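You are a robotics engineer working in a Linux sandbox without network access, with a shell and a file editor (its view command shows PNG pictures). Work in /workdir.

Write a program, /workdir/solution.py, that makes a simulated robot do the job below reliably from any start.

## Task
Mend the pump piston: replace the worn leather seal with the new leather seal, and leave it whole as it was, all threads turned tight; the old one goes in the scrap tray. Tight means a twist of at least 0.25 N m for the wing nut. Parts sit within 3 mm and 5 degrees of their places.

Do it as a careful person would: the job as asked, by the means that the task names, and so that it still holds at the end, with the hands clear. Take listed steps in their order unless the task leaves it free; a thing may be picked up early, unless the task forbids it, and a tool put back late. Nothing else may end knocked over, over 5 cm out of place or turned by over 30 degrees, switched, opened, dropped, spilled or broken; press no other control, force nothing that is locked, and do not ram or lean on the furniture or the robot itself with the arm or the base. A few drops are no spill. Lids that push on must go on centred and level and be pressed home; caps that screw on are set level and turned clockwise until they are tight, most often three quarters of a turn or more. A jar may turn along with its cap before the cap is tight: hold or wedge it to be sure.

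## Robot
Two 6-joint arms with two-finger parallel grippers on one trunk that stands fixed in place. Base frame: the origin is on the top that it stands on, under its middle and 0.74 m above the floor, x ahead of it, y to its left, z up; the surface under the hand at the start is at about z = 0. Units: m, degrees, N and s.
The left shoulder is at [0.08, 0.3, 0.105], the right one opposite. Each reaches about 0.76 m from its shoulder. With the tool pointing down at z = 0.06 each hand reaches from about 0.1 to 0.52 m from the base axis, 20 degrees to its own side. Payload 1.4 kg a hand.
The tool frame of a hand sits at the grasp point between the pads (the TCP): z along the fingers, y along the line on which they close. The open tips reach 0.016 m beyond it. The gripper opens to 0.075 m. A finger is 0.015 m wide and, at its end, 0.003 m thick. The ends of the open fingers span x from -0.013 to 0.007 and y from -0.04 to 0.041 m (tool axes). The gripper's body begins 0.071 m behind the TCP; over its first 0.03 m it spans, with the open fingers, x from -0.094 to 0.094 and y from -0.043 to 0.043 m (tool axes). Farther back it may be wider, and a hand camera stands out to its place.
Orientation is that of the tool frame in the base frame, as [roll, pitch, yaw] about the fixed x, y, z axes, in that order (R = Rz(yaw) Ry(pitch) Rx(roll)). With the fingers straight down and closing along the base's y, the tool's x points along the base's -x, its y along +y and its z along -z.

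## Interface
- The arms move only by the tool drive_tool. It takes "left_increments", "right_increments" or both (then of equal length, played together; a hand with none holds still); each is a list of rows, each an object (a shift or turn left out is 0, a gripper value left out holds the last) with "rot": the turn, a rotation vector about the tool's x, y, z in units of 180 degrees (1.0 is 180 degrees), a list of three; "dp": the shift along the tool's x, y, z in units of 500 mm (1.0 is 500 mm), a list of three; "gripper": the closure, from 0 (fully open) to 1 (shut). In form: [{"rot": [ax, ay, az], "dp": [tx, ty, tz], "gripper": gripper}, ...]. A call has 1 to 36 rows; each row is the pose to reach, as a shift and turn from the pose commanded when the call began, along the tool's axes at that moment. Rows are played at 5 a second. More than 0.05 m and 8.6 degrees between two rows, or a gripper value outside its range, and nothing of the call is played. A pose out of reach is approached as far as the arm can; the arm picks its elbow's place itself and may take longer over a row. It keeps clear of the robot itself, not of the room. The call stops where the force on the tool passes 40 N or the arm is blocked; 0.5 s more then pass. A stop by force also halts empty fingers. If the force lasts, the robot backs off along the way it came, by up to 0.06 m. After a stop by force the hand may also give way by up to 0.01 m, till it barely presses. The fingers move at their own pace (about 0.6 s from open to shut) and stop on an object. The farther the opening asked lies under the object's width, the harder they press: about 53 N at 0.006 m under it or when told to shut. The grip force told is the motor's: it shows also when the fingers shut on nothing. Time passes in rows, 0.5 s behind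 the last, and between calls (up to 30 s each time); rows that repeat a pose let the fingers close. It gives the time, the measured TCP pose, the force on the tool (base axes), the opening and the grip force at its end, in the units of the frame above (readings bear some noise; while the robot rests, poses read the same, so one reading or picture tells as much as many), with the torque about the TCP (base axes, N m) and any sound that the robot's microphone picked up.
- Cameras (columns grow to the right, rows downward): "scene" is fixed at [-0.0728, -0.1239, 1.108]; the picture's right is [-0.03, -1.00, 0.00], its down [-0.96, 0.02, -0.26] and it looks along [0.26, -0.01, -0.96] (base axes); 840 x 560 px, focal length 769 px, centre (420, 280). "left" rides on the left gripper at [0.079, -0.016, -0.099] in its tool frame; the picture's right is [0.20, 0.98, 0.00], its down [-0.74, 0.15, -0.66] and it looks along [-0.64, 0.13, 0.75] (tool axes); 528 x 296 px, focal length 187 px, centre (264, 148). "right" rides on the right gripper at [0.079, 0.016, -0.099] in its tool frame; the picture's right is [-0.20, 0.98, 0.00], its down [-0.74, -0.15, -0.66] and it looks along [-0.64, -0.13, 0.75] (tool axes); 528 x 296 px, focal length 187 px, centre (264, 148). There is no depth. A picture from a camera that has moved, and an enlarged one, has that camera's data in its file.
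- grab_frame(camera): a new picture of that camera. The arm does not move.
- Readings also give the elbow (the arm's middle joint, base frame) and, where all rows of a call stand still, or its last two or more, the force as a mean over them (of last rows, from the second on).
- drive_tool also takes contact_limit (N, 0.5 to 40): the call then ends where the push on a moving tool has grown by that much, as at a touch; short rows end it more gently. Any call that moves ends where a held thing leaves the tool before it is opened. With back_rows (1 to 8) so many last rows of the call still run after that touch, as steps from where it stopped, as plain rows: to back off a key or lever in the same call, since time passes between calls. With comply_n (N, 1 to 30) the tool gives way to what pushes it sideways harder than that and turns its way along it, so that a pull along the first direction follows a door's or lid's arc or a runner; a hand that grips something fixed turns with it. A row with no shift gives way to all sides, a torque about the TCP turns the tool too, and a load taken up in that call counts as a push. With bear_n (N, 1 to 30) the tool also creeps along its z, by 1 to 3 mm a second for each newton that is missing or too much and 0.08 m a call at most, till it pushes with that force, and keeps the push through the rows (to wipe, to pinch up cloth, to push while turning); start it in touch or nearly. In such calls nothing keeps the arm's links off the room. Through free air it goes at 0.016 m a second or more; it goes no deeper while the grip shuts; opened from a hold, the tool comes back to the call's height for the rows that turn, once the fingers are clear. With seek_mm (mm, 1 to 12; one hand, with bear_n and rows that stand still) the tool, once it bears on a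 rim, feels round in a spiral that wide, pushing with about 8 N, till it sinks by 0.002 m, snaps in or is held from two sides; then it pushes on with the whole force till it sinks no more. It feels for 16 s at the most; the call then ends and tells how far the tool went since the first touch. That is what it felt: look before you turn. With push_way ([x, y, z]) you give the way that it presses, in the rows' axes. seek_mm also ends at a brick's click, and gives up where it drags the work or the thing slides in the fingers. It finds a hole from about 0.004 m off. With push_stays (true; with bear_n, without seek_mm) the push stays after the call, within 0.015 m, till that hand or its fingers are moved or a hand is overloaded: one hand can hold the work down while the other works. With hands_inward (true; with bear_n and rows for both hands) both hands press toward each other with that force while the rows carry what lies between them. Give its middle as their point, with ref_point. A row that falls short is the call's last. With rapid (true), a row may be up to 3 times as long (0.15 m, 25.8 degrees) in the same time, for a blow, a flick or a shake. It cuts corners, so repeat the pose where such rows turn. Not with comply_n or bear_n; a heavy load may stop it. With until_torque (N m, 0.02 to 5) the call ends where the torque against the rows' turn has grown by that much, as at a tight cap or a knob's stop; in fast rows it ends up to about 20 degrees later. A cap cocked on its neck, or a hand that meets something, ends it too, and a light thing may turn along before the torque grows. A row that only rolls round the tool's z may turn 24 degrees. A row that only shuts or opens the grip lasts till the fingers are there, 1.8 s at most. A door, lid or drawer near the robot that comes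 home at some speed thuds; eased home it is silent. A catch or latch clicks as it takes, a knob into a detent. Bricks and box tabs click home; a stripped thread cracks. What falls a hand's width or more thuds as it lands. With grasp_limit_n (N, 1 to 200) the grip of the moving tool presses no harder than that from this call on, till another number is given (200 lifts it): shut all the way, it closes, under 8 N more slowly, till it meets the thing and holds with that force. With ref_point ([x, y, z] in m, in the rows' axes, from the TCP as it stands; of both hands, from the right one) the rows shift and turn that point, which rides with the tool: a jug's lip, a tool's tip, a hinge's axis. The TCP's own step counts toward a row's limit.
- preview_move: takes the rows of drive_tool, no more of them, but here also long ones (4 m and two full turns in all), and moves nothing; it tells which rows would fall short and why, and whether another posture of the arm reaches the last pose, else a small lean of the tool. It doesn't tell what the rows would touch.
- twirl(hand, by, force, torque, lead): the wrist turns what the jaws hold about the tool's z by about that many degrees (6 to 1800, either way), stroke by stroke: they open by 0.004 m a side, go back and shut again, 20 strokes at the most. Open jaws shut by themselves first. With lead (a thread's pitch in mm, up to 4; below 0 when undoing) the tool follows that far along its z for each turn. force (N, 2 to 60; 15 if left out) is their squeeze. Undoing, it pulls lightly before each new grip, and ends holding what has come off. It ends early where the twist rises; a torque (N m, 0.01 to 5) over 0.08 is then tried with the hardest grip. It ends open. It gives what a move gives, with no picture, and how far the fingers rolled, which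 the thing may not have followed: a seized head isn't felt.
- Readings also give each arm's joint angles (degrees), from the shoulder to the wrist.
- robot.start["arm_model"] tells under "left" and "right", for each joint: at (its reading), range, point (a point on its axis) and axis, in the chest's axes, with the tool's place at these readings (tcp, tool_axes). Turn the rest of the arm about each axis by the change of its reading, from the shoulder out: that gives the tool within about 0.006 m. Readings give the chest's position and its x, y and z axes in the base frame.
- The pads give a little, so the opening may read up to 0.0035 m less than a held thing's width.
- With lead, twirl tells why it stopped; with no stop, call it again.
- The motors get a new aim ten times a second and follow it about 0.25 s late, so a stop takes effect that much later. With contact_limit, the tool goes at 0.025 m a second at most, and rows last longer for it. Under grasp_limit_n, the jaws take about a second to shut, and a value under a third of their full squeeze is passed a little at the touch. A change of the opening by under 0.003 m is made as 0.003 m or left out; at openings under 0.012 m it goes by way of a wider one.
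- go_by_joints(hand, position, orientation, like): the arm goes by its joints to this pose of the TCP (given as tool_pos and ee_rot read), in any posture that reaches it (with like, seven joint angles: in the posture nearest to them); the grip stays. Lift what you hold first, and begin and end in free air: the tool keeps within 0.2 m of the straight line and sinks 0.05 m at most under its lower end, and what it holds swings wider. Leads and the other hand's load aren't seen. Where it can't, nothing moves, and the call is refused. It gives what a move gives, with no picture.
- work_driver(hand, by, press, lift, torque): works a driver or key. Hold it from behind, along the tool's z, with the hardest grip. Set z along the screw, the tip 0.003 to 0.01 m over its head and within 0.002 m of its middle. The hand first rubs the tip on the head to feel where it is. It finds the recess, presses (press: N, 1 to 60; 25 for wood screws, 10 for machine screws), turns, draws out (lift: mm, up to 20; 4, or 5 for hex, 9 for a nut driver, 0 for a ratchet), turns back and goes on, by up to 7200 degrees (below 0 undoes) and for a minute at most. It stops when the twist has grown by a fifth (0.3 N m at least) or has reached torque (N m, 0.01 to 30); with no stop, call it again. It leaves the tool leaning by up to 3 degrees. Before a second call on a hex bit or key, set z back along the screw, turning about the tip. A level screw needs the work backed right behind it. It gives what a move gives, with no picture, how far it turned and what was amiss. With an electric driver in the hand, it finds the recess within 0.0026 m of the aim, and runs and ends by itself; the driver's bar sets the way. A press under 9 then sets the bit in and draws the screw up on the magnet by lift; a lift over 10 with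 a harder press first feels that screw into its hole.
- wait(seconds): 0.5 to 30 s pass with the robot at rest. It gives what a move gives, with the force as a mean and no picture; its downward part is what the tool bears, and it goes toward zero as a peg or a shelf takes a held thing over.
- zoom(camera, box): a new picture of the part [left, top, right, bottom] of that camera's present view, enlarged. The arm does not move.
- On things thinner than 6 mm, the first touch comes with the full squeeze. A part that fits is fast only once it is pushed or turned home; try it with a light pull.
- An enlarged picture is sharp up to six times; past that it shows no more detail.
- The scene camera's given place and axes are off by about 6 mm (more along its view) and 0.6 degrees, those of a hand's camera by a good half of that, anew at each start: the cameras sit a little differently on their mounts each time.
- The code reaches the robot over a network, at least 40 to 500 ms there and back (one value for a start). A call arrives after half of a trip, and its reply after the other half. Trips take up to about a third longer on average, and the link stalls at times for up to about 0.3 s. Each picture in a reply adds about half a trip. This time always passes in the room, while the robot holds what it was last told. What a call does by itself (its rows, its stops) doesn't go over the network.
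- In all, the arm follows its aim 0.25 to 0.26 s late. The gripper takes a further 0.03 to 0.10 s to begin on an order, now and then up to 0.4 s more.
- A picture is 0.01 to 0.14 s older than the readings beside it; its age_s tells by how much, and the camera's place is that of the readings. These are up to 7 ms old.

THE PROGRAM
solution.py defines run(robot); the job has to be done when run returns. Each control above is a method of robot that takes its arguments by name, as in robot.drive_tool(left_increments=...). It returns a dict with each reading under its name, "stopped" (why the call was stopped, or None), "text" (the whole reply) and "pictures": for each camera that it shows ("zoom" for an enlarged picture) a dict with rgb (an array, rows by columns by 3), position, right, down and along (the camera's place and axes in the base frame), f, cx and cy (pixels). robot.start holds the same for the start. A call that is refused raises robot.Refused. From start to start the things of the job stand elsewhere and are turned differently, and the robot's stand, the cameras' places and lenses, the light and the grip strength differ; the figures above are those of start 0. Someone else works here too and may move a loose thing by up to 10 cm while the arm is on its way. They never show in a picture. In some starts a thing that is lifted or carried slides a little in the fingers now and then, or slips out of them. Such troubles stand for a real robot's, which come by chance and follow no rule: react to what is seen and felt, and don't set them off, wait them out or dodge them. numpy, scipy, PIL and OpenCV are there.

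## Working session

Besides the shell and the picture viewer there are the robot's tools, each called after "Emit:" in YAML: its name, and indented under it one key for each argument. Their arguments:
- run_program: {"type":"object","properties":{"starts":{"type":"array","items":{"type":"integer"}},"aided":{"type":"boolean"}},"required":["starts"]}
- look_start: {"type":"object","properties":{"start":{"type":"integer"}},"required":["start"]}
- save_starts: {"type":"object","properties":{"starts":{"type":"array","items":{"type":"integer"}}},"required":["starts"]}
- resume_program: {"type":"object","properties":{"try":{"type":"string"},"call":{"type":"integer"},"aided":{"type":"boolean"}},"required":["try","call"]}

Start 0 reads:
clock: 0.0
left_tool_pos: [0.399, 0.2921, 0.1165]
left_ee_rot: [-178.8, -0.1, -179.4]
left_force: [-1.2, -0.2, 0.6]
left_ft_torque: [-0.03, 0.02, 0.0]
left_finger_gap: 0.075
left_grasp_force: 0.0
left_joint angles: [0.6, 25.0, 0.0, 76.0, 79.1, 88.8, 1.2]
left_elbow: [0.191, 0.2991, 0.3439]
right_tool_pos: [0.3068, -0.2936, 0.1249]
right_ee_rot: [179.1, -0.3, 179.4]
right_force: [0.8, -0.4, -0.2]
right_ft_torque: [-0.03, 0.01, 0.01]
right_finger_gap: 0.075
right_grasp_force: 0.1
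right_joint angles: [0.6, 4.3, 0.0, 100.2, 75.7, 89.1, 1.2]
right_elbow: [0.1, -0.2999, 0.3681]
chest position: [0.0001, -0.0003, 0.1049]
chest axes: [[1.0, 0.0, 0.0], [0.0, 1.0, 0.0], [0.0, 0.0, 1.0]]
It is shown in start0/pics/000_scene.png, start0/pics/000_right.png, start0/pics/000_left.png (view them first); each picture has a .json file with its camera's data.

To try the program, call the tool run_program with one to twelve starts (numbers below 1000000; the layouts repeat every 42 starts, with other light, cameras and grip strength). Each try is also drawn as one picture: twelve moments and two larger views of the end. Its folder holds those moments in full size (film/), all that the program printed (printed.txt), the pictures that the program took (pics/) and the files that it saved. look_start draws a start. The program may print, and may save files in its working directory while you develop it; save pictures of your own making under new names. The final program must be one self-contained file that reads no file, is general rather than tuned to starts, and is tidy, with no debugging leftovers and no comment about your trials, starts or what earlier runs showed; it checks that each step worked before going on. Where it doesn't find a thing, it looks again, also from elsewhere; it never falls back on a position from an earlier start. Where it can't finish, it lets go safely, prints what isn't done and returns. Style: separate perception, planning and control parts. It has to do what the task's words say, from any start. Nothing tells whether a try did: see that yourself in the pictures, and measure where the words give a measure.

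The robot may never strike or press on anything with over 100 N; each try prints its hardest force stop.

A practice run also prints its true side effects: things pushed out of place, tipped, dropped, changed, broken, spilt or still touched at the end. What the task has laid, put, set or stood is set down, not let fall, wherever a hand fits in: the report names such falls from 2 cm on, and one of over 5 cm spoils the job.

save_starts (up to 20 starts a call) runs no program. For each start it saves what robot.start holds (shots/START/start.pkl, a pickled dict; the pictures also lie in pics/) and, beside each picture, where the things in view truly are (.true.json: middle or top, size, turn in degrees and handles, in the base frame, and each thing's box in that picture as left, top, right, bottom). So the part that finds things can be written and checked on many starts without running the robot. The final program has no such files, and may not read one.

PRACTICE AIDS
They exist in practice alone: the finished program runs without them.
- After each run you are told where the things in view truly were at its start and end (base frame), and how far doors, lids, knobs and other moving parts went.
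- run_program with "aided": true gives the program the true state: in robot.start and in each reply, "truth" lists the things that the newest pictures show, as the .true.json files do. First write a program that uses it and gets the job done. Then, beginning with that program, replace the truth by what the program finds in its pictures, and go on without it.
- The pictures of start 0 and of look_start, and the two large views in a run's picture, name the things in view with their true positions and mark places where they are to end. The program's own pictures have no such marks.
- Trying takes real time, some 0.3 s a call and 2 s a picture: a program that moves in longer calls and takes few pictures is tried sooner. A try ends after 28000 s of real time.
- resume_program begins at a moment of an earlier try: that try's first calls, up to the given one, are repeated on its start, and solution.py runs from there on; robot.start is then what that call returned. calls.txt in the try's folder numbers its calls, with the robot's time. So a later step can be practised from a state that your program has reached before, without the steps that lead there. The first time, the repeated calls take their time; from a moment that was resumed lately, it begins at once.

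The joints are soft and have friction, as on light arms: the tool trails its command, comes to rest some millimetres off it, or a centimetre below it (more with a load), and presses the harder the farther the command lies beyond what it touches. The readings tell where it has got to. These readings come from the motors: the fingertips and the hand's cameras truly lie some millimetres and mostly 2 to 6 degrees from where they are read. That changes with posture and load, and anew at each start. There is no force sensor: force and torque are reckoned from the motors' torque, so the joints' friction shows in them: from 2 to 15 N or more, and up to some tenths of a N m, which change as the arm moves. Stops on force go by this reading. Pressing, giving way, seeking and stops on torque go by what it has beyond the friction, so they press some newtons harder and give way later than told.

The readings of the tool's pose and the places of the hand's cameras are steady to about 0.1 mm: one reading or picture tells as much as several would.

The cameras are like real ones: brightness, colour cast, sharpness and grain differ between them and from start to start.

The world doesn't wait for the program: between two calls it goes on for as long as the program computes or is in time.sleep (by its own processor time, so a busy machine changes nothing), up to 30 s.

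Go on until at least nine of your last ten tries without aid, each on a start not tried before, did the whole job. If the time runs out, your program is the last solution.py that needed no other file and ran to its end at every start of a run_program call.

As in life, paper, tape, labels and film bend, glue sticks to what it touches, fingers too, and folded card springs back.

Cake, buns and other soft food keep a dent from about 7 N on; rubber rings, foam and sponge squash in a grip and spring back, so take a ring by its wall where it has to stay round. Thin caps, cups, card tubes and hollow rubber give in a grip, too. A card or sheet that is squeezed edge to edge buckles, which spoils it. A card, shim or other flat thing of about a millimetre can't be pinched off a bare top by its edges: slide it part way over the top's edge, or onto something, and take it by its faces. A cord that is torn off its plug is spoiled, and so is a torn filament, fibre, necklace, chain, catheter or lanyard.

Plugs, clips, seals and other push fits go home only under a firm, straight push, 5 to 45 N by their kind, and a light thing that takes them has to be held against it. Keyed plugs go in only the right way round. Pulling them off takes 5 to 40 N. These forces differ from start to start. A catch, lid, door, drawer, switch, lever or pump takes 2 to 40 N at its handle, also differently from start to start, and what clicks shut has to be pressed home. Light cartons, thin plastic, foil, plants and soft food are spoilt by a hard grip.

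```bash
cd /workdir; ls -laR . | head -50; cat start0/pics/*.json; nproc; free -g; python3 -V; pip list 2>/dev/null
```

```text
.:
total 16
drwxr-xr-x  4 agent agent 4096 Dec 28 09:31 .
drwxr-xr-x 22 root  root  4096 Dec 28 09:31 ..
drwxr-xr-x  2 agent agent 4096 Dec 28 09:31 pics
drwxr-xr-x  3 agent agent 4096 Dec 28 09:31 start0

./pics:
total 8
drwxr-xr-x 2 agent agent 4096 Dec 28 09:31 .
drwxr-xr-x 4 agent agent 4096 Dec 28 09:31 ..

./start0:
total 12
drwxr-xr-x 3 agent agent 4096 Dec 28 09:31 .
drwxr-xr-x 4 agent agent 4096 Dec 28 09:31 ..
drwxr-xr-x 2 agent agent 4096 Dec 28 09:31 pics

./start0/pics:
total 952
drwxr-xr-x 2 agent agent   4096 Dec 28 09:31 .
drwxr-xr-x 3 agent agent   4096 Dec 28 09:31 ..
-rw-r--r-- 1 agent agent    198 Jan  1  1970 000_left.json
-rw-r--r-- 1 agent agent 213094 Jan  1  1970 000_left.png
-rw-r--r-- 1 agent agent    196 Jan  1  1970 000_right.json
-rw-r--r-- 1 agent agent 200423 Jan  1  1970 000_right.png
-rw-r--r-- 1 agent agent    199 Jan  1  1970 000_scene.json
-rw-r--r-- 1 agent agent 533320 Jan  1  1970 000_scene.png
{"position": [0.3197, 0.277, 0.2166], "right": [-0.2118, 0.9771, -0.0201], "down": [0.7383, 0.1735, 0.6517], "along": [0.6402, 0.1232, -0.7582], "f": 187.2, "cx": 264.0, "cy": 148.0, "age_s": 0.024}{"position": [0.2282, -0.2783, 0.2248], "right": [0.2131, 0.977, 0.0152], "down": [0.7405, -0.1717, 0.6497], "along": [0.6374, -0.1272, -0.76], "f": 187.2, "cx": 264.0, "cy": 148.0, "age_s": 0.03}{"position": [-0.0728, -0.1239, 1.108], "right": [-0.0255, -0.9997, 0.0], "down": [-0.9642, 0.0246, -0.264], "along": [0.2639, -0.0067, -0.9645], "f": 769.3, "cx": 420.0, "cy": 280.0, "age_s": 0.016}2
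               total        used        free      shared  buff/cache   available
Mem:               3           0           3           0           0           3
Swap:              0           0           0
Python 3.13.15
```

View /workdir/start0/pics/000_scene.png

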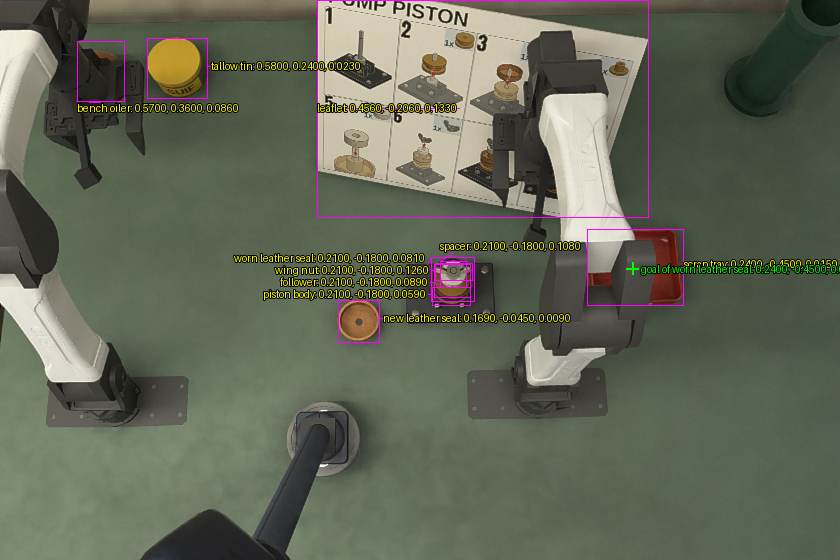

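View /workdir/start0/pics/000_left.png

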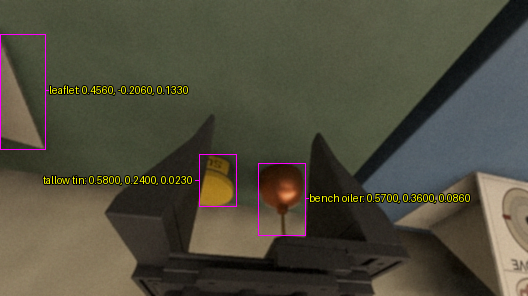

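View /workdir/start0/pics/000_right.png

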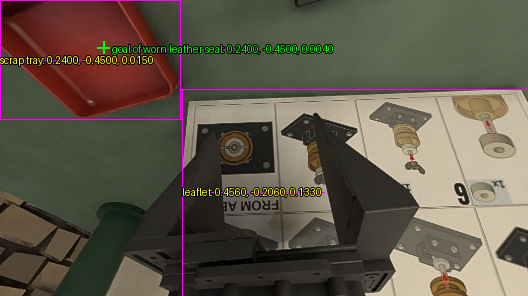

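Emit:
save_starts:
  starts: [0,1,2,3,4,5,6,7,8,9,10,11,12,13,14,15,16,17,18,19]

```text
shots/0: start.pkl, pics/000_scene.true.json, pics/000_right.true.json, pics/000_left.true.json
shots/1: start.pkl, pics/000_scene.true.json, pics/000_right.true.json, pics/000_left.true.json
shots/2: start.pkl, pics/000_scene.true.json, pics/000_right.true.json, pics/000_left.true.json
shots/3: start.pkl, pics/000_scene.true.json, pics/000_right.true.json, pics/000_left.true.json
shots/4: start.pkl, pics/000_scene.true.json, pics/000_right.true.json, pics/000_left.true.json
shots/5: start.pkl, pics/000_scene.true.json, pics/000_right.true.json, pics/000_left.true.json
shots/6: start.pkl, pics/000_scene.true.json, pics/000_right.true.json, pics/000_left.true.json
shots/7: start.pkl, pics/000_scene.true.json, pics/000_right.true.json, pics/000_left.true.json
shots/8: start.pkl, pics/000_scene.true.json, pics/000_right.true.json, pics/000_left.true.json
shots/9: start.pkl, pics/000_scene.true.json, pics/000_right.true.json, pics/000_left.true.json
shots/10: start.pkl, pics/000_scene.true.json, pics/000_right.true.json, pics/000_left.true.json
shots/11: start.pkl, pics/000_scene.true.json, pics/000_right.true.json, pics/000_left.true.json
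shots/12: start.pkl, pics/000_scene.true.json, pics/000_right.true.json, pics/000_left.true.json
shots/13: start.pkl, pics/000_scene.true.json, pics/000_right.true.json, pics/000_left.true.json
shots/14: start.pkl, pics/000_scene.true.json, pics/000_right.true.json, pics/000_left.true.json
shots/15: start.pkl, pics/000_scene.true.json, pics/000_right.true.json, pics/000_left.true.json
shots/16: start.pkl, pics/000_scene.true.json, pics/000_right.true.json, pics/000_left.true.json
shots/17: start.pkl, pics/000_scene.true.json, pics/000_right.true.json, pics/000_left.true.json
shots/18: start.pkl, pics/000_scene.true.json, pics/000_right.true.json, pics/000_left.true.json
shots/19: start.pkl, pics/000_scene.true.json, pics/000_right.true.json, pics/000_left.true.json
```

Emit:
look_start:
  start: 1

```text
clock: 0.0
left_tool_pos: [0.3999, 0.2923, 0.1155]
left_ee_rot: [-178.9, 0.1, -179.5]
left_force: [-0.6, 0.3, -0.3]
left_ft_torque: [-0.02, 0.05, 0.01]
left_finger_gap: 0.075
left_grasp_force: 0.0
left_joint angles: [0.6, 24.9, 0.0, 76.3, 78.6, 88.9, 1.1]
left_elbow: [0.191, 0.2991, 0.3438]
right_tool_pos: [0.3992, -0.2921, 0.1219]
right_ee_rot: [178.9, -0.5, 179.6]
right_force: [0.1, 0.0, -0.9]
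right_ft_torque: [0.02, -0.01, 0.01]
right_finger_gap: 0.075
right_grasp_force: 0.0
right_joint angles: [0.6, 25.6, 0.0, 74.0, 81.0, 88.9, 1.1]
right_elbow: [0.1942, -0.2981, 0.3429]
chest position: [0.0001, -0.0001, 0.1048]
chest axes: [[1.0, 0.0, 0.0], [0.0, 1.0, 0.0], [0.0, 0.0, 1.0]]
pictures: runs/002_start1/pics/000_scene.png, runs/002_start1/pics/000_right.png, runs/002_start1/pics/000_left.png
```

```bash
cd /workdir; ls; ls shots/0 shots/0/pics; cat shots/0/pics/000_scene.true.json; echo; python3 -c "
import pickle
d=pickle.load(open('shots/0/start.pkl','rb'))
for k,v in d.items():
    if k=='pictures':
        for c,p in v.items(): print(c,{a:(b if a!='rgb' else b.shape) for a,b in p.items()})
    else: print(k,':',v)
"
```

```text
pics
runs
shots
start0
shots/0:
pics
start.pkl

shots/0/pics:
000_left.json
000_left.png
000_left.true.json
000_right.json
000_right.png
000_right.true.json
000_scene.json
000_scene.png
000_scene.true.json
{"time_s": 0.0, "things": [{"name": "piston body", "centre": [0.21, -0.18, 0.059], "size": [0.057, 0.057, 0.026], "yaw": -90.0, "tilt": 0, "foot_top_z": [0.046, 0.072], "box": [432, 287, 470, 305]}, {"name": "new leather seal", "centre": [0.169, -0.045, 0.009], "size": [0.061, 0.061, 0.017], "yaw": 67.0, "tilt": 0, "foot_top_z": [0.0, 0.017], "box": [338, 300, 379, 342]}, {"name": "follower", "centre": [0.21, -0.18, 0.089], "size": [0.05, 0.05, 0.026], "yaw": -90.0, "tilt": 0, "foot_top_z": [0.076, 0.102], "box": [434, 264, 470, 297]}, {"name": "spacer", "centre": [0.21, -0.18, 0.108], "size": [0.035, 0.035, 0.012], "yaw": -90.0, "tilt": 0, "foot_top_z": [0.102, 0.114], "box": [440, 261, 466, 287]}, {"name": "wing nut", "centre": [0.21, -0.18, 0.126], "size": [0.05, 0.02, 0.023], "yaw": -90.0, "tilt": 0, "foot_top_z": [0.114, 0.137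], "box": [435, 263, 472, 280]}, {"name": "worn leather seal", "centre": [0.21, -0.18, 0.081], "size": [0.061, 0.061, 0.017], "yaw": -90.0, "tilt": 0, "foot_top_z": [0.072, 0.089], "box": [431, 257, 474, 301]}, {"name": "scrap tray", "top": [0.24, -0.45, 0.004], "size": [0.12, 0.1], "yaw": -90.0}, {"name": "leaflet", "centre": [0.456, -0.206, 0.133], "size": [0.42, 0.193, 0.265], "yaw": -103.0, "tilt": 0, "foot_top_z": [0.0, 0.265], "box": [317, 0, 648, 217]}, {"name": "bench oiler", "centre": [0.57, 0.36, 0.086], "size": [0.08, 0.08, 0.172], "yaw": -60.0, "tilt": 0, "foot_top_z": [0.0, 0.172], "box": [77, 41, 124, 101]}, {"name": "scrap tray", "centre": [0.24, -0.45, 0.015], "size": [0.13, 0.11, 0.03], "yaw": -90.0, "tilt": 0, "foot_top_z": [0.0, 0.03], "box": [587, 229, 683, 305]}, {"name": "tallow tin", "centre": [0.58, 0.24, 0.023], "size": [0.082, 0.082, 0.045], "yaw": -80.0, "tilt": 0, "foot_top_z": [0.0, 0.045], "box": [147, 38, 207, 98]}]}
stopped : None
text : clock: 0.0
left_tool_pos: [0.399, 0.2921, 0.1165]
left_ee_rot: [-178.8, -0.1, -179.4]
left_force: [-1.2, -0.2, 0.6]
left_ft_torque: [-0.03, 0.02, 0.0]
left_finger_gap: 0.075
left_grasp_force: 0.0
left_joint angles: [0.6, 25.0, 0.0, 76.0, 79.1, 88.8, 1.2]
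left_elbow: [0.191, 0.2991, 0.3439]
right_tool_pos: [0.3068, -0.2936, 0.1249]
right_ee_rot: [179.1, -0.3, 179.4]
right_force: [0.8, -0.4, -0.2]
right_ft_torque: [-0.03, 0.01, 0.01]
right_finger_gap: 0.075
right_grasp_force: 0.1
right_joint angles: [0.6, 4.3, 0.0, 100.2, 75.7, 89.1, 1.2]
right_elbow: [0.1, -0.2999, 0.3681]
chest position: [0.0001, -0.0003, 0.1049]
chest axes: [[1.0, 0.0, 0.0], [0.0, 1.0, 0.0], [0.0, 0.0, 1.0]]
clock : 0.0
left_tool_pos : [0.399, 0.2921, 0.1165]
left_ee_rot : [-178.8, -0.1, -179.4]
left_force : [-1.2, -0.2, 0.6]
left_ft_torque : [-0.03, 0.02, 0.0]
left_finger_gap : 0.075
left_grasp_force : 0.0
left_joint angles : [0.6, 25.0, 0.0, 76.0, 79.1, 88.8, 1.2]
left_elbow : [0.191, 0.2991, 0.3439]
right_tool_pos : [0.3068, -0.2936, 0.1249]
right_ee_rot : [179.1, -0.3, 179.4]
right_force : [0.8, -0.4, -0.2]
right_ft_torque : [-0.03, 0.01, 0.01]
right_finger_gap : 0.075
right_grasp_force : 0.1
right_joint angles : [0.6, 4.3, 0.0, 100.2, 75.7, 89.1, 1.2]
right_elbow : [0.1, -0.2999, 0.3681]
chest position : [0.0001, -0.0003, 0.1049]
chest axes : [[1.0, 0.0, 0.0], [0.0, 1.0, 0.0], [0.0, 0.0, 1.0]]
scene {'position': array([-0.0728, -0.1239,  1.108 ]), 'right': array([-0.0255, -0.9997,  0.    ]), 'down': array([-0.9642,  0.0246, -0.264 ]), 'along': array([ 0.2639, -0.0067, -0.9645]), 'f': 769.3, 'cx': 420.0, 'cy': 280.0, 'age_s': 0.016, 'rgb': (560, 840, 3)}
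right {'position': array([ 0.2282, -0.2783,  0.2248]), 'right': array([0.2131, 0.977 , 0.0152]), 'down': array([ 0.7405, -0.1717,  0.6497]), 'along': array([ 0.6374, -0.1272, -0.76  ]), 'f': 187.2, 'cx': 264.0, 'cy': 148.0, 'age_s': 0.03, 'rgb': (296, 528, 3)}
left {'position': array([0.3197, 0.277 , 0.2166]), 'right': array([-0.2118,  0.9771, -0.0201]), 'down': array([0.7383, 0.1735, 0.6517]), 'along': array([ 0.6402,  0.1232, -0.7582]), 'f': 187.2, 'cx': 264.0, 'cy': 148.0, 'age_s': 0.024, 'rgb': (296, 528, 3)}
arm_model : {'left': {'at': [0.59, 24.96, 0.01, 75.99, 79.14, 88.76, 1.16], 'range': [[-148.0, 173.0], [-88.0, 118.0], [0.0, 0.0], [2.0, 175.0], [-88.0, 88.0], [2.0, 178.0], [-118.0, 118.0]], 'point': [[0.06, 0.3, -0.0409], [0.08, 0.2998, 0.0], [0.08, 0.2998, 0.0], [0.1914, 0.2986, 0.2394], [0.4433, 0.296, 0.2518], [0.4827, 0.2957, 0.1777], [0.4431, 0.2953, 0.1425]], 'axis': [[0.0, 0.0, -1.0], [0.0103, 0.9999, 0.0], [0.0, 0.0, 0.0], [0.0103, 0.9999, 0.0], [0.0103, 0.9999, 0.0], [0.9999, -0.0103, -0.0016], [0.0018, 0.0216, 0.9998]], 'slides': [False, False, False, False, False, False, False], 'tcp': [0.3989, 0.292, 0.0116], 'tool_axes': [[-1.0, -0.01, 0.002], [-0.01, 0.9997, -0.0216], [-0.0018, -0.0216, -0.9998]]}, 'right': {'at': [0.64, 4.33, 0.0, 100.24, 75.73, 89.08, 1.2], 'range': [[-148.0, 173.0], [-88.0, 118.0], [0.0, 0.0], [2.0, 175.0], [-88.0, 88.0], [2.0, 178.0], [-118.0, 118.0]], 'point': [[0.06, -0.3, -0.0409], [0.08, -0.2998, 0.0], [0.08, -0.2998, 0.0], [0.0999, -0.2995, 0.2633], [0.3521, -0.2967, 0.2597], [0.3912, -0.2963, 0.1855], [0.3515, -0.2962, 0.1505]], 'axis': [[0.0, 0.0, 1.0], [-0.0112, 0.9999, 0.0], [0.0, 0.0, 0.0], [-0.0112, 0.9999, 0.0], [-0.0112, 0.9999, 0.0], [-0.9999, -0.0112, 0.0052], [-0.0054, 0.016, -0.9999]], 'slides': [False, False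, False, False, False, False, False], 'tcp': [0.3068, -0.2936, 0.0197], 'tool_axes': [[-0.9999, 0.0097, 0.0055], [0.0098, 0.9998, 0.0159], [-0.0054, 0.016, -0.9999]]}}
```

View /workdir/runs/002_start1/pics/000_scene.png

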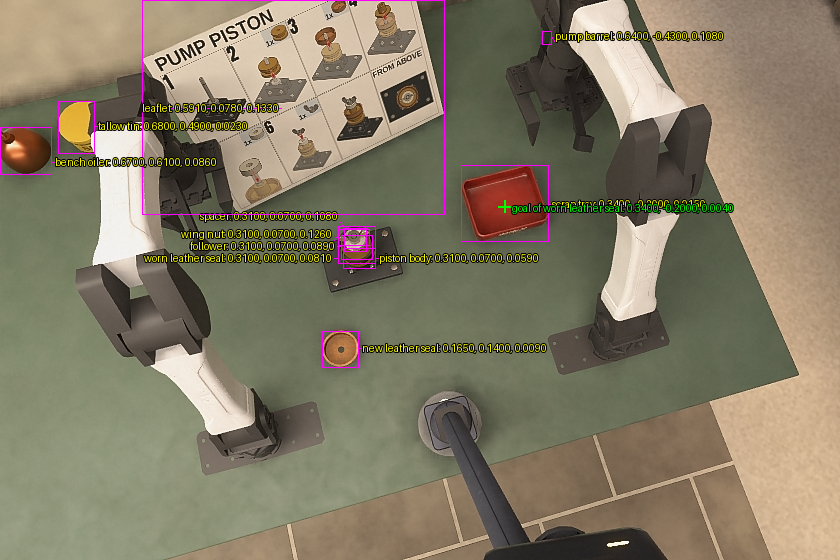

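```bash
cd /workdir; cat > summ.py <<'E'
import json,glob,pickle,sys,os
for s in sorted(int(x) for x in os.listdir('shots')):
    d=pickle.load(open(f'shots/{s}/start.pkl','rb'))
    T={}
    for c in ['scene','left','right']:
        for t in json.load(open(f'shots/{s}/pics/000_{c}.true.json'))['things']:
            if 'centre' in t: T[t['name']]=t
    print(s,'cam',d['pictures']['scene']['position'],d['pictures']['scene']['f'],'L',d['left_tool_pos'],'R',d['right_tool_pos'])
    for n,t in T.items(): print('    ',n,t['centre'],t['size'],t['yaw'],t['foot_top_z'])
E
python3 summ.py
```

```text
0 cam [-0.0728 -0.1239  1.108 ] 769.3 L [0.399, 0.2921, 0.1165] R [0.3068, -0.2936, 0.1249]
     piston body [0.21, -0.18, 0.059] [0.057, 0.057, 0.026] -90.0 [0.046, 0.072]
     new leather seal [0.169, -0.045, 0.009] [0.061, 0.061, 0.017] 67.0 [0.0, 0.017]
     follower [0.21, -0.18, 0.089] [0.05, 0.05, 0.026] -90.0 [0.076, 0.102]
     spacer [0.21, -0.18, 0.108] [0.035, 0.035, 0.012] -90.0 [0.102, 0.114]
     wing nut [0.21, -0.18, 0.126] [0.05, 0.02, 0.023] -90.0 [0.114, 0.137]
     worn leather seal [0.21, -0.18, 0.081] [0.061, 0.061, 0.017] -90.0 [0.072, 0.089]
     leaflet [0.456, -0.206, 0.133] [0.42, 0.193, 0.265] -103.0 [0.0, 0.265]
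     bench oiler [0.57, 0.36, 0.086] [0.08, 0.08, 0.172] -60.0 [0.0, 0.172]
     scrap tray [0.24, -0.45, 0.015] [0.13, 0.11, 0.03] -90.0 [0.0, 0.03]
     tallow tin [0.58, 0.24, 0.023] [0.082, 0.082, 0.045] -80.0 [0.0, 0.045]
1 cam [-0.014   0.0519  1.0003] 599.0 L [0.3999, 0.2923, 0.1155] R [0.3992, -0.2921, 0.1219]
     piston body [0.31, 0.07, 0.059] [0.057, 0.057, 0.026] -90.0 [0.046, 0.072]
     new leather seal [0.165, 0.14, 0.009] [0.061, 0.061, 0.017] 102.0 [0.0, 0.017]
     follower [0.31, 0.07, 0.089] [0.05, 0.05, 0.026] -90.0 [0.076, 0.102]
     spacer [0.31, 0.07, 0.108] [0.035, 0.035, 0.012] -90.0 [0.102, 0.114]
     wing nut [0.31, 0.07, 0.126] [0.05, 0.02, 0.023] -90.0 [0.114, 0.137]
     worn leather seal [0.31, 0.07, 0.081] [0.061, 0.061, 0.017] -90.0 [0.072, 0.089]
     scrap tray [0.34, -0.2, 0.015] [0.13, 0.11, 0.03] -90.0 [0.0, 0.03]
     pump barrel [0.64, -0.43, 0.108] [0.106, 0.106, 0.215] -90.0 [0.0, 0.215]
     leaflet [0.591, 0.078, 0.133] [0.42, 0.193, 0.265] -77.0 [0.0, 0.265]
     tallow tin [0.68, 0.49, 0.023] [0.082, 0.082, 0.045] -80.0 [0.0, 0.045]
     bench oiler [0.67, 0.61, 0.086] [0.08, 0.08, 0.172] -60.0 [0.0, 0.172]
2 cam [-0.0887  0.0348  1.0157] 738.8 L [0.3996, 0.292, 0.115] R [0.4008, -0.2931, 0.122]
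     piston body [0.31, 0.07, 0.059] [0.057, 0.057, 0.026] -90.0 [0.046, 0.072]
     new leather seal [0.221, 0.153, 0.009] [0.061, 0.061, 0.017] -110.0 [0.0, 0.017]
     follower [0.31, 0.07, 0.089] [0.05, 0.05, 0.026] -90.0 [0.076, 0.102]
     spacer [0.31, 0.07, 0.108] [0.035, 0.035, 0.012] -90.0 [0.102, 0.114]
     wing nut [0.31, 0.07, 0.126] [0.05, 0.02, 0.023] -90.0 [0.114, 0.137]
     worn leather seal [0.31, 0.07, 0.081] [0.061, 0.061, 0.017] -90.0 [0.072, 0.089]
     scrap tray [0.34, -0.2, 0.015] [0.13, 0.11, 0.03] -90.0 [0.0, 0.03]
     leaflet [0.593, 0.1, 0.133] [0.42, 0.193, 0.265] -107.0 [0.0, 0.265]
     pump barrel [0.64, -0.43, 0.108] [0.106, 0.106, 0.215] -90.0 [0.0, 0.215]
     tallow tin [0.68, 0.49, 0.023] [0.082, 0.082, 0.045] -80.0 [0.0, 0.045]
     bench oiler [0.67, 0.61, 0.086] [0.08, 0.08, 0.172] -60.0 [0.0, 0.172]
3 cam [0.0152 0.0244 1.0036] 769.3 L [0.3995, 0.2926, 0.1156] R [0.4007, -0.2928, 0.1224]
     piston body [0.31, 0.07, 0.059] [0.057, 0.057, 0.026] -90.0 [0.046, 0.072]
     new leather seal [0.258, 0.218, 0.009] [0.061, 0.061, 0.017] 111.0 [0.0, 0.017]
     follower [0.31, 0.07, 0.089] [0.05, 0.05, 0.026] -90.0 [0.076, 0.102]
     spacer [0.31, 0.07, 0.108] [0.035, 0.035, 0.012] -90.0 [0.102, 0.114]
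     wing nut [0.31, 0.07, 0.126] [0.05, 0.02, 0.023] -90.0 [0.114, 0.137]
     worn leather seal [0.31, 0.07, 0.081] [0.061, 0.061, 0.017] -90.0 [0.072, 0.089]
     scrap tray [0.34, -0.2, 0.015] [0.13, 0.11, 0.03] -90.0 [0.0, 0.03]
     pump barrel [0.64, -0.43, 0.108] [0.106, 0.106, 0.215] -90.0 [0.0, 0.215]
     leaflet [0.569, -0.051, 0.133] [0.42, 0.193, 0.265] -106.0 [0.0, 0.265]
     tallow tin [0.68, 0.49, 0.023] [0.082, 0.082, 0.045] -80.0 [0.0, 0.045]
     bench oiler [0.67, 0.61, 0.086] [0.08, 0.08, 0.172] -60.0 [0.0, 0.172]
4 cam [-0.145  -0.8992  0.6864] 769.3 L [0.4002, 0.2915, 0.1167] R [0.399, -0.2922, 0.1234]
     piston body [0.26, -0.28, 0.059] [0.057, 0.057, 0.026] -90.0 [0.046, 0.072]
     new leather seal [0.284, -0.179, 0.009] [0.061, 0.061, 0.017] 132.0 [0.0, 0.017]
     follower [0.26, -0.28, 0.089] [0.05, 0.05, 0.026] -90.0 [0.076, 0.102]
     spacer [0.26, -0.28, 0.108] [0.035, 0.035, 0.012] -90.0 [0.102, 0.114]
     wing nut [0.26, -0.28, 0.126] [0.05, 0.02, 0.023] -90.0 [0.114, 0.137]
     worn leather seal [0.26, -0.28, 0.081] [0.061, 0.061, 0.017] -90.0 [0.072, 0.089]
     leaflet [0.537, -0.376, 0.133] [0.42, 0.193, 0.265] -97.0 [0.0, 0.265]
     bench oiler [0.62, 0.26, 0.086] [0.08, 0.08, 0.172] -60.0 [0.0, 0.172]
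     tallow tin [0.63, 0.14, 0.023] [0.082, 0.082, 0.045] -80.0 [0.0, 0.045]
     scrap tray [0.29, -0.55, 0.015] [0.13, 0.11, 0.03] -90.0 [0.0, 0.03]
     guest cup [0.211, 0.681, 0.042] [0.105, 0.08, 0.071] -135.0 [0.007, 0.078]
5 cam [-0.0749  0.0588  1.0025] 769.3 L [0.3998, 0.2918, 0.114] R [0.3993, -0.2927, 0.1228]
     piston body [0.26, 0.02, 0.059] [0.057, 0.057, 0.026] -90.0 [0.046, 0.072]
     new leather seal [0.308, 0.239, 0.009] [0.061, 0.061, 0.017] -85.0 [0.0, 0.017]
     follower [0.26, 0.02, 0.089] [0.05, 0.05, 0.026] -90.0 [0.076, 0.102]
     spacer [0.26, 0.02, 0.108] [0.035, 0.035, 0.012] -90.0 [0.102, 0.114]
     wing nut [0.26, 0.02, 0.126] [0.05, 0.02, 0.023] -90.0 [0.114, 0.137]
     worn leather seal [0.26, 0.02, 0.081] [0.061, 0.061, 0.017] -90.0 [0.072, 0.089]
     scrap tray [0.29, -0.25, 0.015] [0.13, 0.11, 0.03] -90.0 [0.0, 0.03]
     leaflet [0.54, 0.12, 0.133] [0.42, 0.193, 0.265] -94.0 [0.0, 0.265]
     pump barrel [0.59, -0.48, 0.108] [0.106, 0.106, 0.215] -90.0 [0.0, 0.215]
     tallow tin [0.63, 0.44, 0.023] [0.082, 0.082, 0.045] -80.0 [0.0, 0.045]
     bench oiler [0.62, 0.56, 0.086] [0.08, 0.08, 0.172] -60.0 [0.0, 0.172]
6 cam [ 0.1392 -0.0345  1.002 ] 672.9 L [0.4001, 0.292, 0.116] R [0.3987, -0.2923, 0.1223]
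     piston body [0.31, 0.07, 0.059] [0.057, 0.057, 0.026] -90.0 [0.046, 0.072]
     new leather seal [0.395, 0.245, 0.009] [0.061, 0.061, 0.017] 42.0 [0.0, 0.017]
     follower [0.31, 0.07, 0.089] [0.05, 0.05, 0.026] -90.0 [0.076, 0.102]
     spacer [0.31, 0.07, 0.108] [0.035, 0.035, 0.012] -90.0 [0.102, 0.114]
     wing nut [0.31, 0.07, 0.126] [0.05, 0.02, 0.023] -90.0 [0.114, 0.137]
     worn leather seal [0.31, 0.07, 0.081] [0.061, 0.061, 0.017] -90.0 [0.072, 0.089]
     scrap tray [0.34, -0.2, 0.015] [0.13, 0.11, 0.03] -90.0 [0.0, 0.03]
     pump barrel [0.64, -0.43, 0.108] [0.106, 0.106, 0.215] -90.0 [0.0, 0.215]
     leaflet [0.626, 0.04, 0.133] [0.42, 0.193, 0.265] -92.0 [0.0, 0.265]
     tallow tin [0.68, 0.49, 0.023] [0.082, 0.082, 0.045] -80.0 [0.0, 0.045]
     bench oiler [0.67, 0.61, 0.086] [0.08, 0.08, 0.172] -60.0 [0.0, 0.172]
7 cam [-0.3094 -0.4414  1.1578] 769.3 L [0.3985, 0.2911, 0.1143] R [0.4007, -0.2923, 0.1217]
     piston body [0.31, -0.03, 0.059] [0.057, 0.057, 0.026] -90.0 [0.046, 0.072]
     new leather seal [0.344, 0.214, 0.009] [0.061, 0.061, 0.017] 175.0 [0.0, 0.017]
     follower [0.31, -0.03, 0.089] [0.05, 0.05, 0.026] -90.0 [0.076, 0.102]
     spacer [0.31, -0.03, 0.108] [0.035, 0.035, 0.012] -90.0 [0.102, 0.114]
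     wing nut [0.31, -0.03, 0.126] [0.05, 0.02, 0.023] -90.0 [0.114, 0.137]
     worn leather seal [0.31, -0.03, 0.081] [0.061, 0.061, 0.017] -90.0 [0.072, 0.089]
     scrap tray [0.34, -0.3, 0.015] [0.13, 0.11, 0.03] -90.0 [0.0, 0.03]
     leaflet [0.601, -0.1, 0.133] [0.42, 0.193, 0.265] -104.0 [0.0, 0.265]
     tallow tin [0.68, 0.39, 0.023] [0.082, 0.082, 0.045] -80.0 [0.0, 0.045]
     pump barrel [0.64, -0.53, 0.108] [0.106, 0.106, 0.215] -90.0 [0.0, 0.215]
     bench oiler [0.67, 0.51, 0.086] [0.08, 0.08, 0.172] -60.0 [0.0, 0.172]
8 cam [-0.092  -1.2886  0.4387] 769.3 L [0.399, 0.2921, 0.1146] R [0.3988, -0.2922, 0.1222]
     piston body [0.31, -0.18, 0.059] [0.057, 0.057, 0.026] -90.0 [0.046, 0.072]
     new leather seal [0.489, 0.059, 0.009] [0.061, 0.061, 0.017] 88.0 [0.0, 0.017]
     follower [0.31, -0.18, 0.089] [0.05, 0.05, 0.026] -90.0 [0.076, 0.102]
     spacer [0.31, -0.18, 0.108] [0.035, 0.035, 0.012] -90.0 [0.102, 0.114]
     wing nut [0.31, -0.18, 0.126] [0.05, 0.02, 0.023] -90.0 [0.114, 0.137]
     worn leather seal [0.31, -0.18, 0.081] [0.061, 0.061, 0.017] -90.0 [0.072, 0.089]
     leaflet [0.606, -0.292, 0.133] [0.42, 0.193, 0.265] -94.0 [0.0, 0.265]
     scrap tray [0.34, -0.45, 0.015] [0.13, 0.11, 0.03] -90.0 [0.0, 0.03]
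     bench oiler [0.67, 0.36, 0.086] [0.08, 0.08, 0.172] -60.0 [0.0, 0.172]
     tallow tin [0.68, 0.24, 0.023] [0.082, 0.082, 0.045] -80.0 [0.0, 0.045]
9 cam [-0.1539  0.1449  1.3778] 769.3 L [0.3997, 0.2925, 0.1146] R [0.3984, -0.2915, 0.1222]
     piston body [0.31, -0.03, 0.059] [0.057, 0.057, 0.026] -90.0 [0.046, 0.072]
     new leather seal [0.218, 0.174, 0.009] [0.061, 0.061, 0.017] 177.0 [0.0, 0.017]
     follower [0.31, -0.03, 0.089] [0.05, 0.05, 0.026] -90.0 [0.076, 0.102]
     spacer [0.31, -0.03, 0.108] [0.035, 0.035, 0.012] -90.0 [0.102, 0.114]
     wing nut [0.31, -0.03, 0.126] [0.05, 0.02, 0.023] -90.0 [0.114, 0.137]
     worn leather seal [0.31, -0.03, 0.081] [0.061, 0.061, 0.017] -90.0 [0.072, 0.089]
     scrap tray [0.34, -0.3, 0.015] [0.13, 0.11, 0.03] -90.0 [0.0, 0.03]
     leaflet [0.513, 0.069, 0.133] [0.42, 0.193, 0.265] -99.0 [0.0, 0.265]
     tallow tin [0.68, 0.39, 0.023] [0.082, 0.082, 0.045] -80.0 [0.0, 0.045]
     pump barrel [0.64, -0.53, 0.108] [0.106, 0.106, 0.215] -90.0 [0.0, 0.215]
     bench oiler [0.67, 0.51, 0.086] [0.08, 0.08, 0.172] -60.0 [0.0, 0.172]
10 cam [0.022  0.0111 0.972 ] 769.3 L [0.3996, 0.2924, 0.1145] R [0.3994, -0.2921, 0.1222]
     piston body [0.31, 0.07, 0.059] [0.057, 0.057, 0.026] -90.0 [0.046, 0.072]
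     new leather seal [0.335, 0.187, 0.009] [0.061, 0.061, 0.017] 5.0 [0.0, 0.017]
     follower [0.31, 0.07, 0.089] [0.05, 0.05, 0.026] -90.0 [0.076, 0.102]
     spacer [0.31, 0.07, 0.108] [0.035, 0.035, 0.012] -90.0 [0.102, 0.114]
     wing nut [0.31, 0.07, 0.126] [0.05, 0.02, 0.023] -90.0 [0.114, 0.137]
     worn leather seal [0.31, 0.07, 0.081] [0.061, 0.061, 0.017] -90.0 [0.072, 0.089]
     scrap tray [0.34, -0.2, 0.015] [0.13, 0.11, 0.03] -90.0 [0.0, 0.03]
     pump barrel [0.64, -0.43, 0.108] [0.106, 0.106, 0.215] -90.0 [0.0, 0.215]
     leaflet [0.591, 0.039, 0.133] [0.42, 0.193, 0.265] -109.0 [0.0, 0.265]
     tallow tin [0.68, 0.49, 0.023] [0.082, 0.082, 0.045] -80.0 [0.0, 0.045]
     bench oiler [0.67, 0.61, 0.086] [0.08, 0.08, 0.172] -60.0 [0.0, 0.172]
11 cam [0.0433 0.002  1.0174] 706.9 L [0.3997, 0.2919, 0.1142] R [0.4004, -0.2927, 0.122]
     piston body [0.31, 0.07, 0.059] [0.057, 0.057, 0.026] -90.0 [0.046, 0.072]
     new leather seal [0.246, 0.214, 0.009] [0.061, 0.061, 0.017] 119.0 [0.0, 0.017]
     follower [0.31, 0.07, 0.089] [0.05, 0.05, 0.026] -90.0 [0.076, 0.102]
     spacer [0.31, 0.07, 0.108] [0.035, 0.035, 0.012] -90.0 [0.102, 0.114]
     wing nut [0.31, 0.07, 0.126] [0.05, 0.02, 0.023] -90.0 [0.114, 0.137]
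     worn leather seal [0.31, 0.07, 0.081] [0.061, 0.061, 0.017] -90.0 [0.072, 0.089]
     scrap tray [0.34, -0.2, 0.015] [0.13, 0.11, 0.03] -90.0 [0.0, 0.03]
     pump barrel [0.64, -0.43, 0.108] [0.106, 0.106, 0.215] -90.0 [0.0, 0.215]
     leaflet [0.623, 0.095, 0.133] [0.42, 0.193, 0.265] -86.0 [0.0, 0.265]
     tallow tin [0.68, 0.49, 0.023] [0.082, 0.082, 0.045] -80.0 [0.0, 0.045]
     bench oiler [0.67, 0.61, 0.086] [0.08, 0.08, 0.172] -60.0 [0.0, 0.172]
12 cam [0.0734 0.1611 1.0637] 693.8 L [0.3993, 0.292, 0.1153] R [0.3993, -0.2923, 0.1221]
     piston body [0.26, -0.18, 0.059] [0.057, 0.057, 0.026] -90.0 [0.046, 0.072]
     new leather seal [0.363, -0.198, 0.009] [0.061, 0.061, 0.017] -52.0 [0.0, 0.017]
     follower [0.26, -0.18, 0.089] [0.05, 0.05, 0.026] -90.0 [0.076, 0.102]
     spacer [0.26, -0.18, 0.108] [0.035, 0.035, 0.012] -90.0 [0.102, 0.114]
     wing nut [0.26, -0.18, 0.126] [0.05, 0.02, 0.023] -90.0 [0.114, 0.137]
     worn leather seal [0.26, -0.18, 0.081] [0.061, 0.061, 0.017] -90.0 [0.072, 0.089]
     leaflet [0.573, -0.21, 0.133] [0.42, 0.193, 0.265] -100.0 [0.0, 0.265]
     scrap tray [0.29, -0.45, 0.015] [0.13, 0.11, 0.03] -90.0 [0.0, 0.03]
     bench oiler [0.62, 0.36, 0.086] [0.08, 0.08, 0.172] -60.0 [0.0, 0.172]
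     tallow tin [0.63, 0.24, 0.023] [0.082, 0.082, 0.045] -80.0 [0.0, 0.045]
     pump barrel [0.59, -0.68, 0.108] [0.106, 0.106, 0.215] -90.0 [0.0, 0.215]
13 cam [ 0.0091 -0.0307  1.1271] 704.8 L [0.3993, 0.2915, 0.1107] R [0.3081, -0.2932, 0.1253]
     piston body [0.26, -0.28, 0.059] [0.057, 0.057, 0.026] -90.0 [0.046, 0.072]
     new leather seal [0.38, -0.148, 0.009] [0.061, 0.061, 0.017] -71.0 [0.0, 0.017]
     follower [0.26, -0.28, 0.089] [0.05, 0.05, 0.026] -90.0 [0.076, 0.102]
     spacer [0.26, -0.28, 0.108] [0.035, 0.035, 0.012] -90.0 [0.102, 0.114]
     wing nut [0.26, -0.28, 0.126] [0.05, 0.02, 0.023] -90.0 [0.114, 0.137]
     worn leather seal [0.26, -0.28, 0.081] [0.061, 0.061, 0.017] -90.0 [0.072, 0.089]
     bench oiler [0.62, 0.26, 0.086] [0.08, 0.08, 0.172] -60.0 [0.0, 0.172]
     leaflet [0.591, -0.354, 0.133] [0.42, 0.193, 0.265] -87.0 [0.0, 0.265]
     scrap tray [0.29, -0.55, 0.015] [0.13, 0.11, 0.03] -90.0 [0.0, 0.03]
     tallow tin [0.63, 0.14, 0.023] [0.082, 0.082, 0.045] -80.0 [0.0, 0.045]
14 cam [-0.2108 -0.0603  1.3996] 769.3 L [0.3994, 0.2912, 0.1156] R [0.3995, -0.2927, 0.1228]
     piston body [0.31, -0.18, 0.059] [0.057, 0.057, 0.026] -90.0 [0.046, 0.072]
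     new leather seal [0.201, -0.184, 0.009] [0.061, 0.061, 0.017] 132.0 [0.0, 0.017]
     follower [0.31, -0.18, 0.089] [0.05, 0.05, 0.026] -90.0 [0.076, 0.102]
     spacer [0.31, -0.18, 0.108] [0.035, 0.035, 0.012] -90.0 [0.102, 0.114]
     wing nut [0.31, -0.18, 0.126] [0.05, 0.02, 0.023] -90.0 [0.114, 0.137]
     worn leather seal [0.31, -0.18, 0.081] [0.061, 0.061, 0.017] -90.0 [0.072, 0.089]
     scrap tray [0.34, -0.45, 0.015] [0.13, 0.11, 0.03] -90.0 [0.0, 0.03]
     leaflet [0.639, -0.125, 0.133] [0.42, 0.193, 0.265] -94.0 [0.0, 0.265]
     bench oiler [0.67, 0.36, 0.086] [0.08, 0.08, 0.172] -60.0 [0.0, 0.172]
     tallow tin [0.68, 0.24, 0.023] [0.082, 0.082, 0.045] -80.0 [0.0, 0.045]
15 cam [-0.1364  0.0347  1.3311] 769.3 L [0.3988, 0.2919, 0.1151] R [0.4001, -0.2927, 0.1222]
     piston body [0.31, 0.07, 0.059] [0.057, 0.057, 0.026] -90.0 [0.046, 0.072]
     new leather seal [0.209, 0.163, 0.009] [0.061, 0.061, 0.017] -3.0 [0.0, 0.017]
     follower [0.31, 0.07, 0.089] [0.05, 0.05, 0.026] -90.0 [0.076, 0.102]
     spacer [0.31, 0.07, 0.108] [0.035, 0.035, 0.012] -90.0 [0.102, 0.114]
     wing nut [0.31, 0.07, 0.126] [0.05, 0.02, 0.023] -90.0 [0.114, 0.137]
     worn leather seal [0.31, 0.07, 0.081] [0.061, 0.061, 0.017] -90.0 [0.072, 0.089]
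     scrap tray [0.34, -0.2, 0.015] [0.13, 0.11, 0.03] -90.0 [0.0, 0.03]
     pump barrel [0.64, -0.43, 0.108] [0.106, 0.106, 0.215] -90.0 [0.0, 0.215]
     leaflet [0.57, 0.055, 0.133] [0.42, 0.193, 0.265] -84.0 [0.0, 0.265]
     tallow tin [0.68, 0.49, 0.023] [0.082, 0.082, 0.045] -80.0 [0.0, 0.045]
     bench oiler [0.67, 0.61, 0.086] [0.08, 0.08, 0.172] -60.0 [0.0, 0.172]
16 cam [-0.076   0.2744  1.4324] 769.3 L [0.4011, 0.2922, 0.116] R [0.3995, -0.2918, 0.1231]
     piston body [0.31, 0.07, 0.059] [0.057, 0.057, 0.026] -90.0 [0.046, 0.072]
     new leather seal [0.172, 0.183, 0.009] [0.061, 0.061, 0.017] -115.0 [0.0, 0.017]
     follower [0.31, 0.07, 0.089] [0.05, 0.05, 0.026] -90.0 [0.076, 0.102]
     spacer [0.31, 0.07, 0.108] [0.035, 0.035, 0.012] -90.0 [0.102, 0.114]
     wing nut [0.31, 0.07, 0.126] [0.05, 0.02, 0.023] -90.0 [0.114, 0.137]
     worn leather seal [0.31, 0.07, 0.081] [0.061, 0.061, 0.017] -90.0 [0.072, 0.089]
     scrap tray [0.34, -0.2, 0.015] [0.13, 0.11, 0.03] -90.0 [0.0, 0.03]
     leaflet [0.649, 0.2, 0.133] [0.42, 0.193, 0.265] -91.0 [0.0, 0.265]
     pump barrel [0.64, -0.43, 0.108] [0.106, 0.106, 0.215] -90.0 [0.0, 0.215]
     tallow tin [0.68, 0.49, 0.023] [0.082, 0.082, 0.045] -80.0 [0.0, 0.045]
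     bench oiler [0.67, 0.61, 0.086] [0.08, 0.08, 0.172] -60.0 [0.0, 0.172]
17 cam [0.1231 0.1898 0.9794] 624.3 L [0.3992, 0.2932, 0.1148] R [0.3989, -0.292, 0.1223]
     piston body [0.31, 0.07, 0.059] [0.057, 0.057, 0.026] -90.0 [0.046, 0.072]
     new leather seal [0.301, 0.217, 0.009] [0.061, 0.061, 0.017] -124.0 [0.0, 0.017]
     follower [0.31, 0.07, 0.089] [0.05, 0.05, 0.026] -90.0 [0.076, 0.102]
     spacer [0.31, 0.07, 0.108] [0.035, 0.035, 0.012] -90.0 [0.102, 0.114]
     wing nut [0.31, 0.07, 0.126] [0.05, 0.02, 0.023] -90.0 [0.114, 0.137]
     worn leather seal [0.31, 0.07, 0.081] [0.061, 0.061, 0.017] -90.0 [0.072, 0.089]
     scrap tray [0.34, -0.2, 0.015] [0.13, 0.11, 0.03] -90.0 [0.0, 0.03]
     pump barrel [0.64, -0.43, 0.108] [0.106, 0.106, 0.215] -90.0 [0.0, 0.215]
     leaflet [0.651, 0.039, 0.133] [0.42, 0.193, 0.265] -91.0 [0.0, 0.265]
     tallow tin [0.68, 0.49, 0.023] [0.082, 0.082, 0.045] -80.0 [0.0, 0.045]
     bench oiler [0.67, 0.61, 0.086] [0.08, 0.08, 0.172] -60.0 [0.0, 0.172]
18 cam [ 0.0157 -0.0033  1.0184] 769.3 L [0.3966, 0.2926, 0.1083] R [0.3997, -0.292, 0.1256]
     piston body [0.26, 0.02, 0.059] [0.057, 0.057, 0.026] -90.0 [0.046, 0.072]
     new leather seal [0.353, 0.265, 0.009] [0.061, 0.061, 0.017] -73.0 [0.0, 0.017]
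     follower [0.26, 0.02, 0.089] [0.05, 0.05, 0.026] -90.0 [0.076, 0.102]
     spacer [0.26, 0.02, 0.108] [0.035, 0.035, 0.012] -90.0 [0.102, 0.114]
     wing nut [0.26, 0.02, 0.126] [0.05, 0.02, 0.023] -90.0 [0.114, 0.137]
     worn leather seal [0.26, 0.02, 0.081] [0.061, 0.061, 0.017] -90.0 [0.072, 0.089]
     scrap tray [0.29, -0.25, 0.015] [0.13, 0.11, 0.03] -90.0 [0.0, 0.03]
     leaflet [0.551, -0.072, 0.133] [0.42, 0.193, 0.265] -83.0 [0.0, 0.265]
     pump barrel [0.59, -0.48, 0.108] [0.106, 0.106, 0.215] -90.0 [0.0, 0.215]
     tallow tin [0.63, 0.44, 0.023] [0.082, 0.082, 0.045] -80.0 [0.0, 0.045]
     bench oiler [0.62, 0.56, 0.086] [0.08, 0.08, 0.172] -60.0 [0.0, 0.172]
19 cam [0.0305 0.084  1.0248] 717.0 L [0.3986, 0.2919, 0.1161] R [0.4, -0.2925, 0.1229]
     piston body [0.26, 0.02, 0.059] [0.057, 0.057, 0.026] -90.0 [0.046, 0.072]
     new leather seal [0.269, 0.213, 0.009] [0.061, 0.061, 0.017] 104.0 [0.0, 0.017]
     follower [0.26, 0.02, 0.089] [0.05, 0.05, 0.026] -90.0 [0.076, 0.102]
     spacer [0.26, 0.02, 0.108] [0.035, 0.035, 0.012] -90.0 [0.102, 0.114]
     wing nut [0.26, 0.02, 0.126] [0.05, 0.02, 0.023] -90.0 [0.114, 0.137]
     worn leather seal [0.26, 0.02, 0.081] [0.061, 0.061, 0.017] -90.0 [0.072, 0.089]
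     scrap tray [0.29, -0.25, 0.015] [0.13, 0.11, 0.03] -90.0 [0.0, 0.03]
     pump barrel [0.59, -0.48, 0.108] [0.106, 0.106, 0.215] -90.0 [0.0, 0.215]
     tallow tin [0.63, 0.44, 0.023] [0.082, 0.082, 0.045] -80.0 [0.0, 0.045]
     leaflet [0.523, -0.002, 0.133] [0.42, 0.193, 0.265] -90.0 [0.0, 0.265]
     bench oiler [0.62, 0.56, 0.086] [0.08, 0.08, 0.172] -60.0 [0.0, 0.172]
```

```bash
cd /workdir; mkdir -p view; cat > mont.py <<'E'
import pickle,sys,numpy as np,cv2
ss=[int(x) for x in sys.argv[2:]]
ims=[]
for s in ss:
    d=pickle.load(open(f'shots/{s}/start.pkl','rb'))
    im=cv2.resize(d['pictures']['scene']['rgb'][...,::-1].copy(),(630,420),interpolation=cv2.INTER_AREA)
    cv2.putText(im,str(s),(5,25),0,0.9,(0,255,255),2); ims.append(im)
while len(ims)%3: ims.append(ims[0]*0)
cv2.imwrite(sys.argv[1],np.vstack([np.hstack(ims[i:i+3]) for i in range(0,len(ims),3)]))
E
python3 mont.py view/m1.png 2 3 4 5 6 7 8 9 10; python3 mont.py view/m2.png 11 12 13 14 15 16 17 18 19
```

```text
(no output)
```

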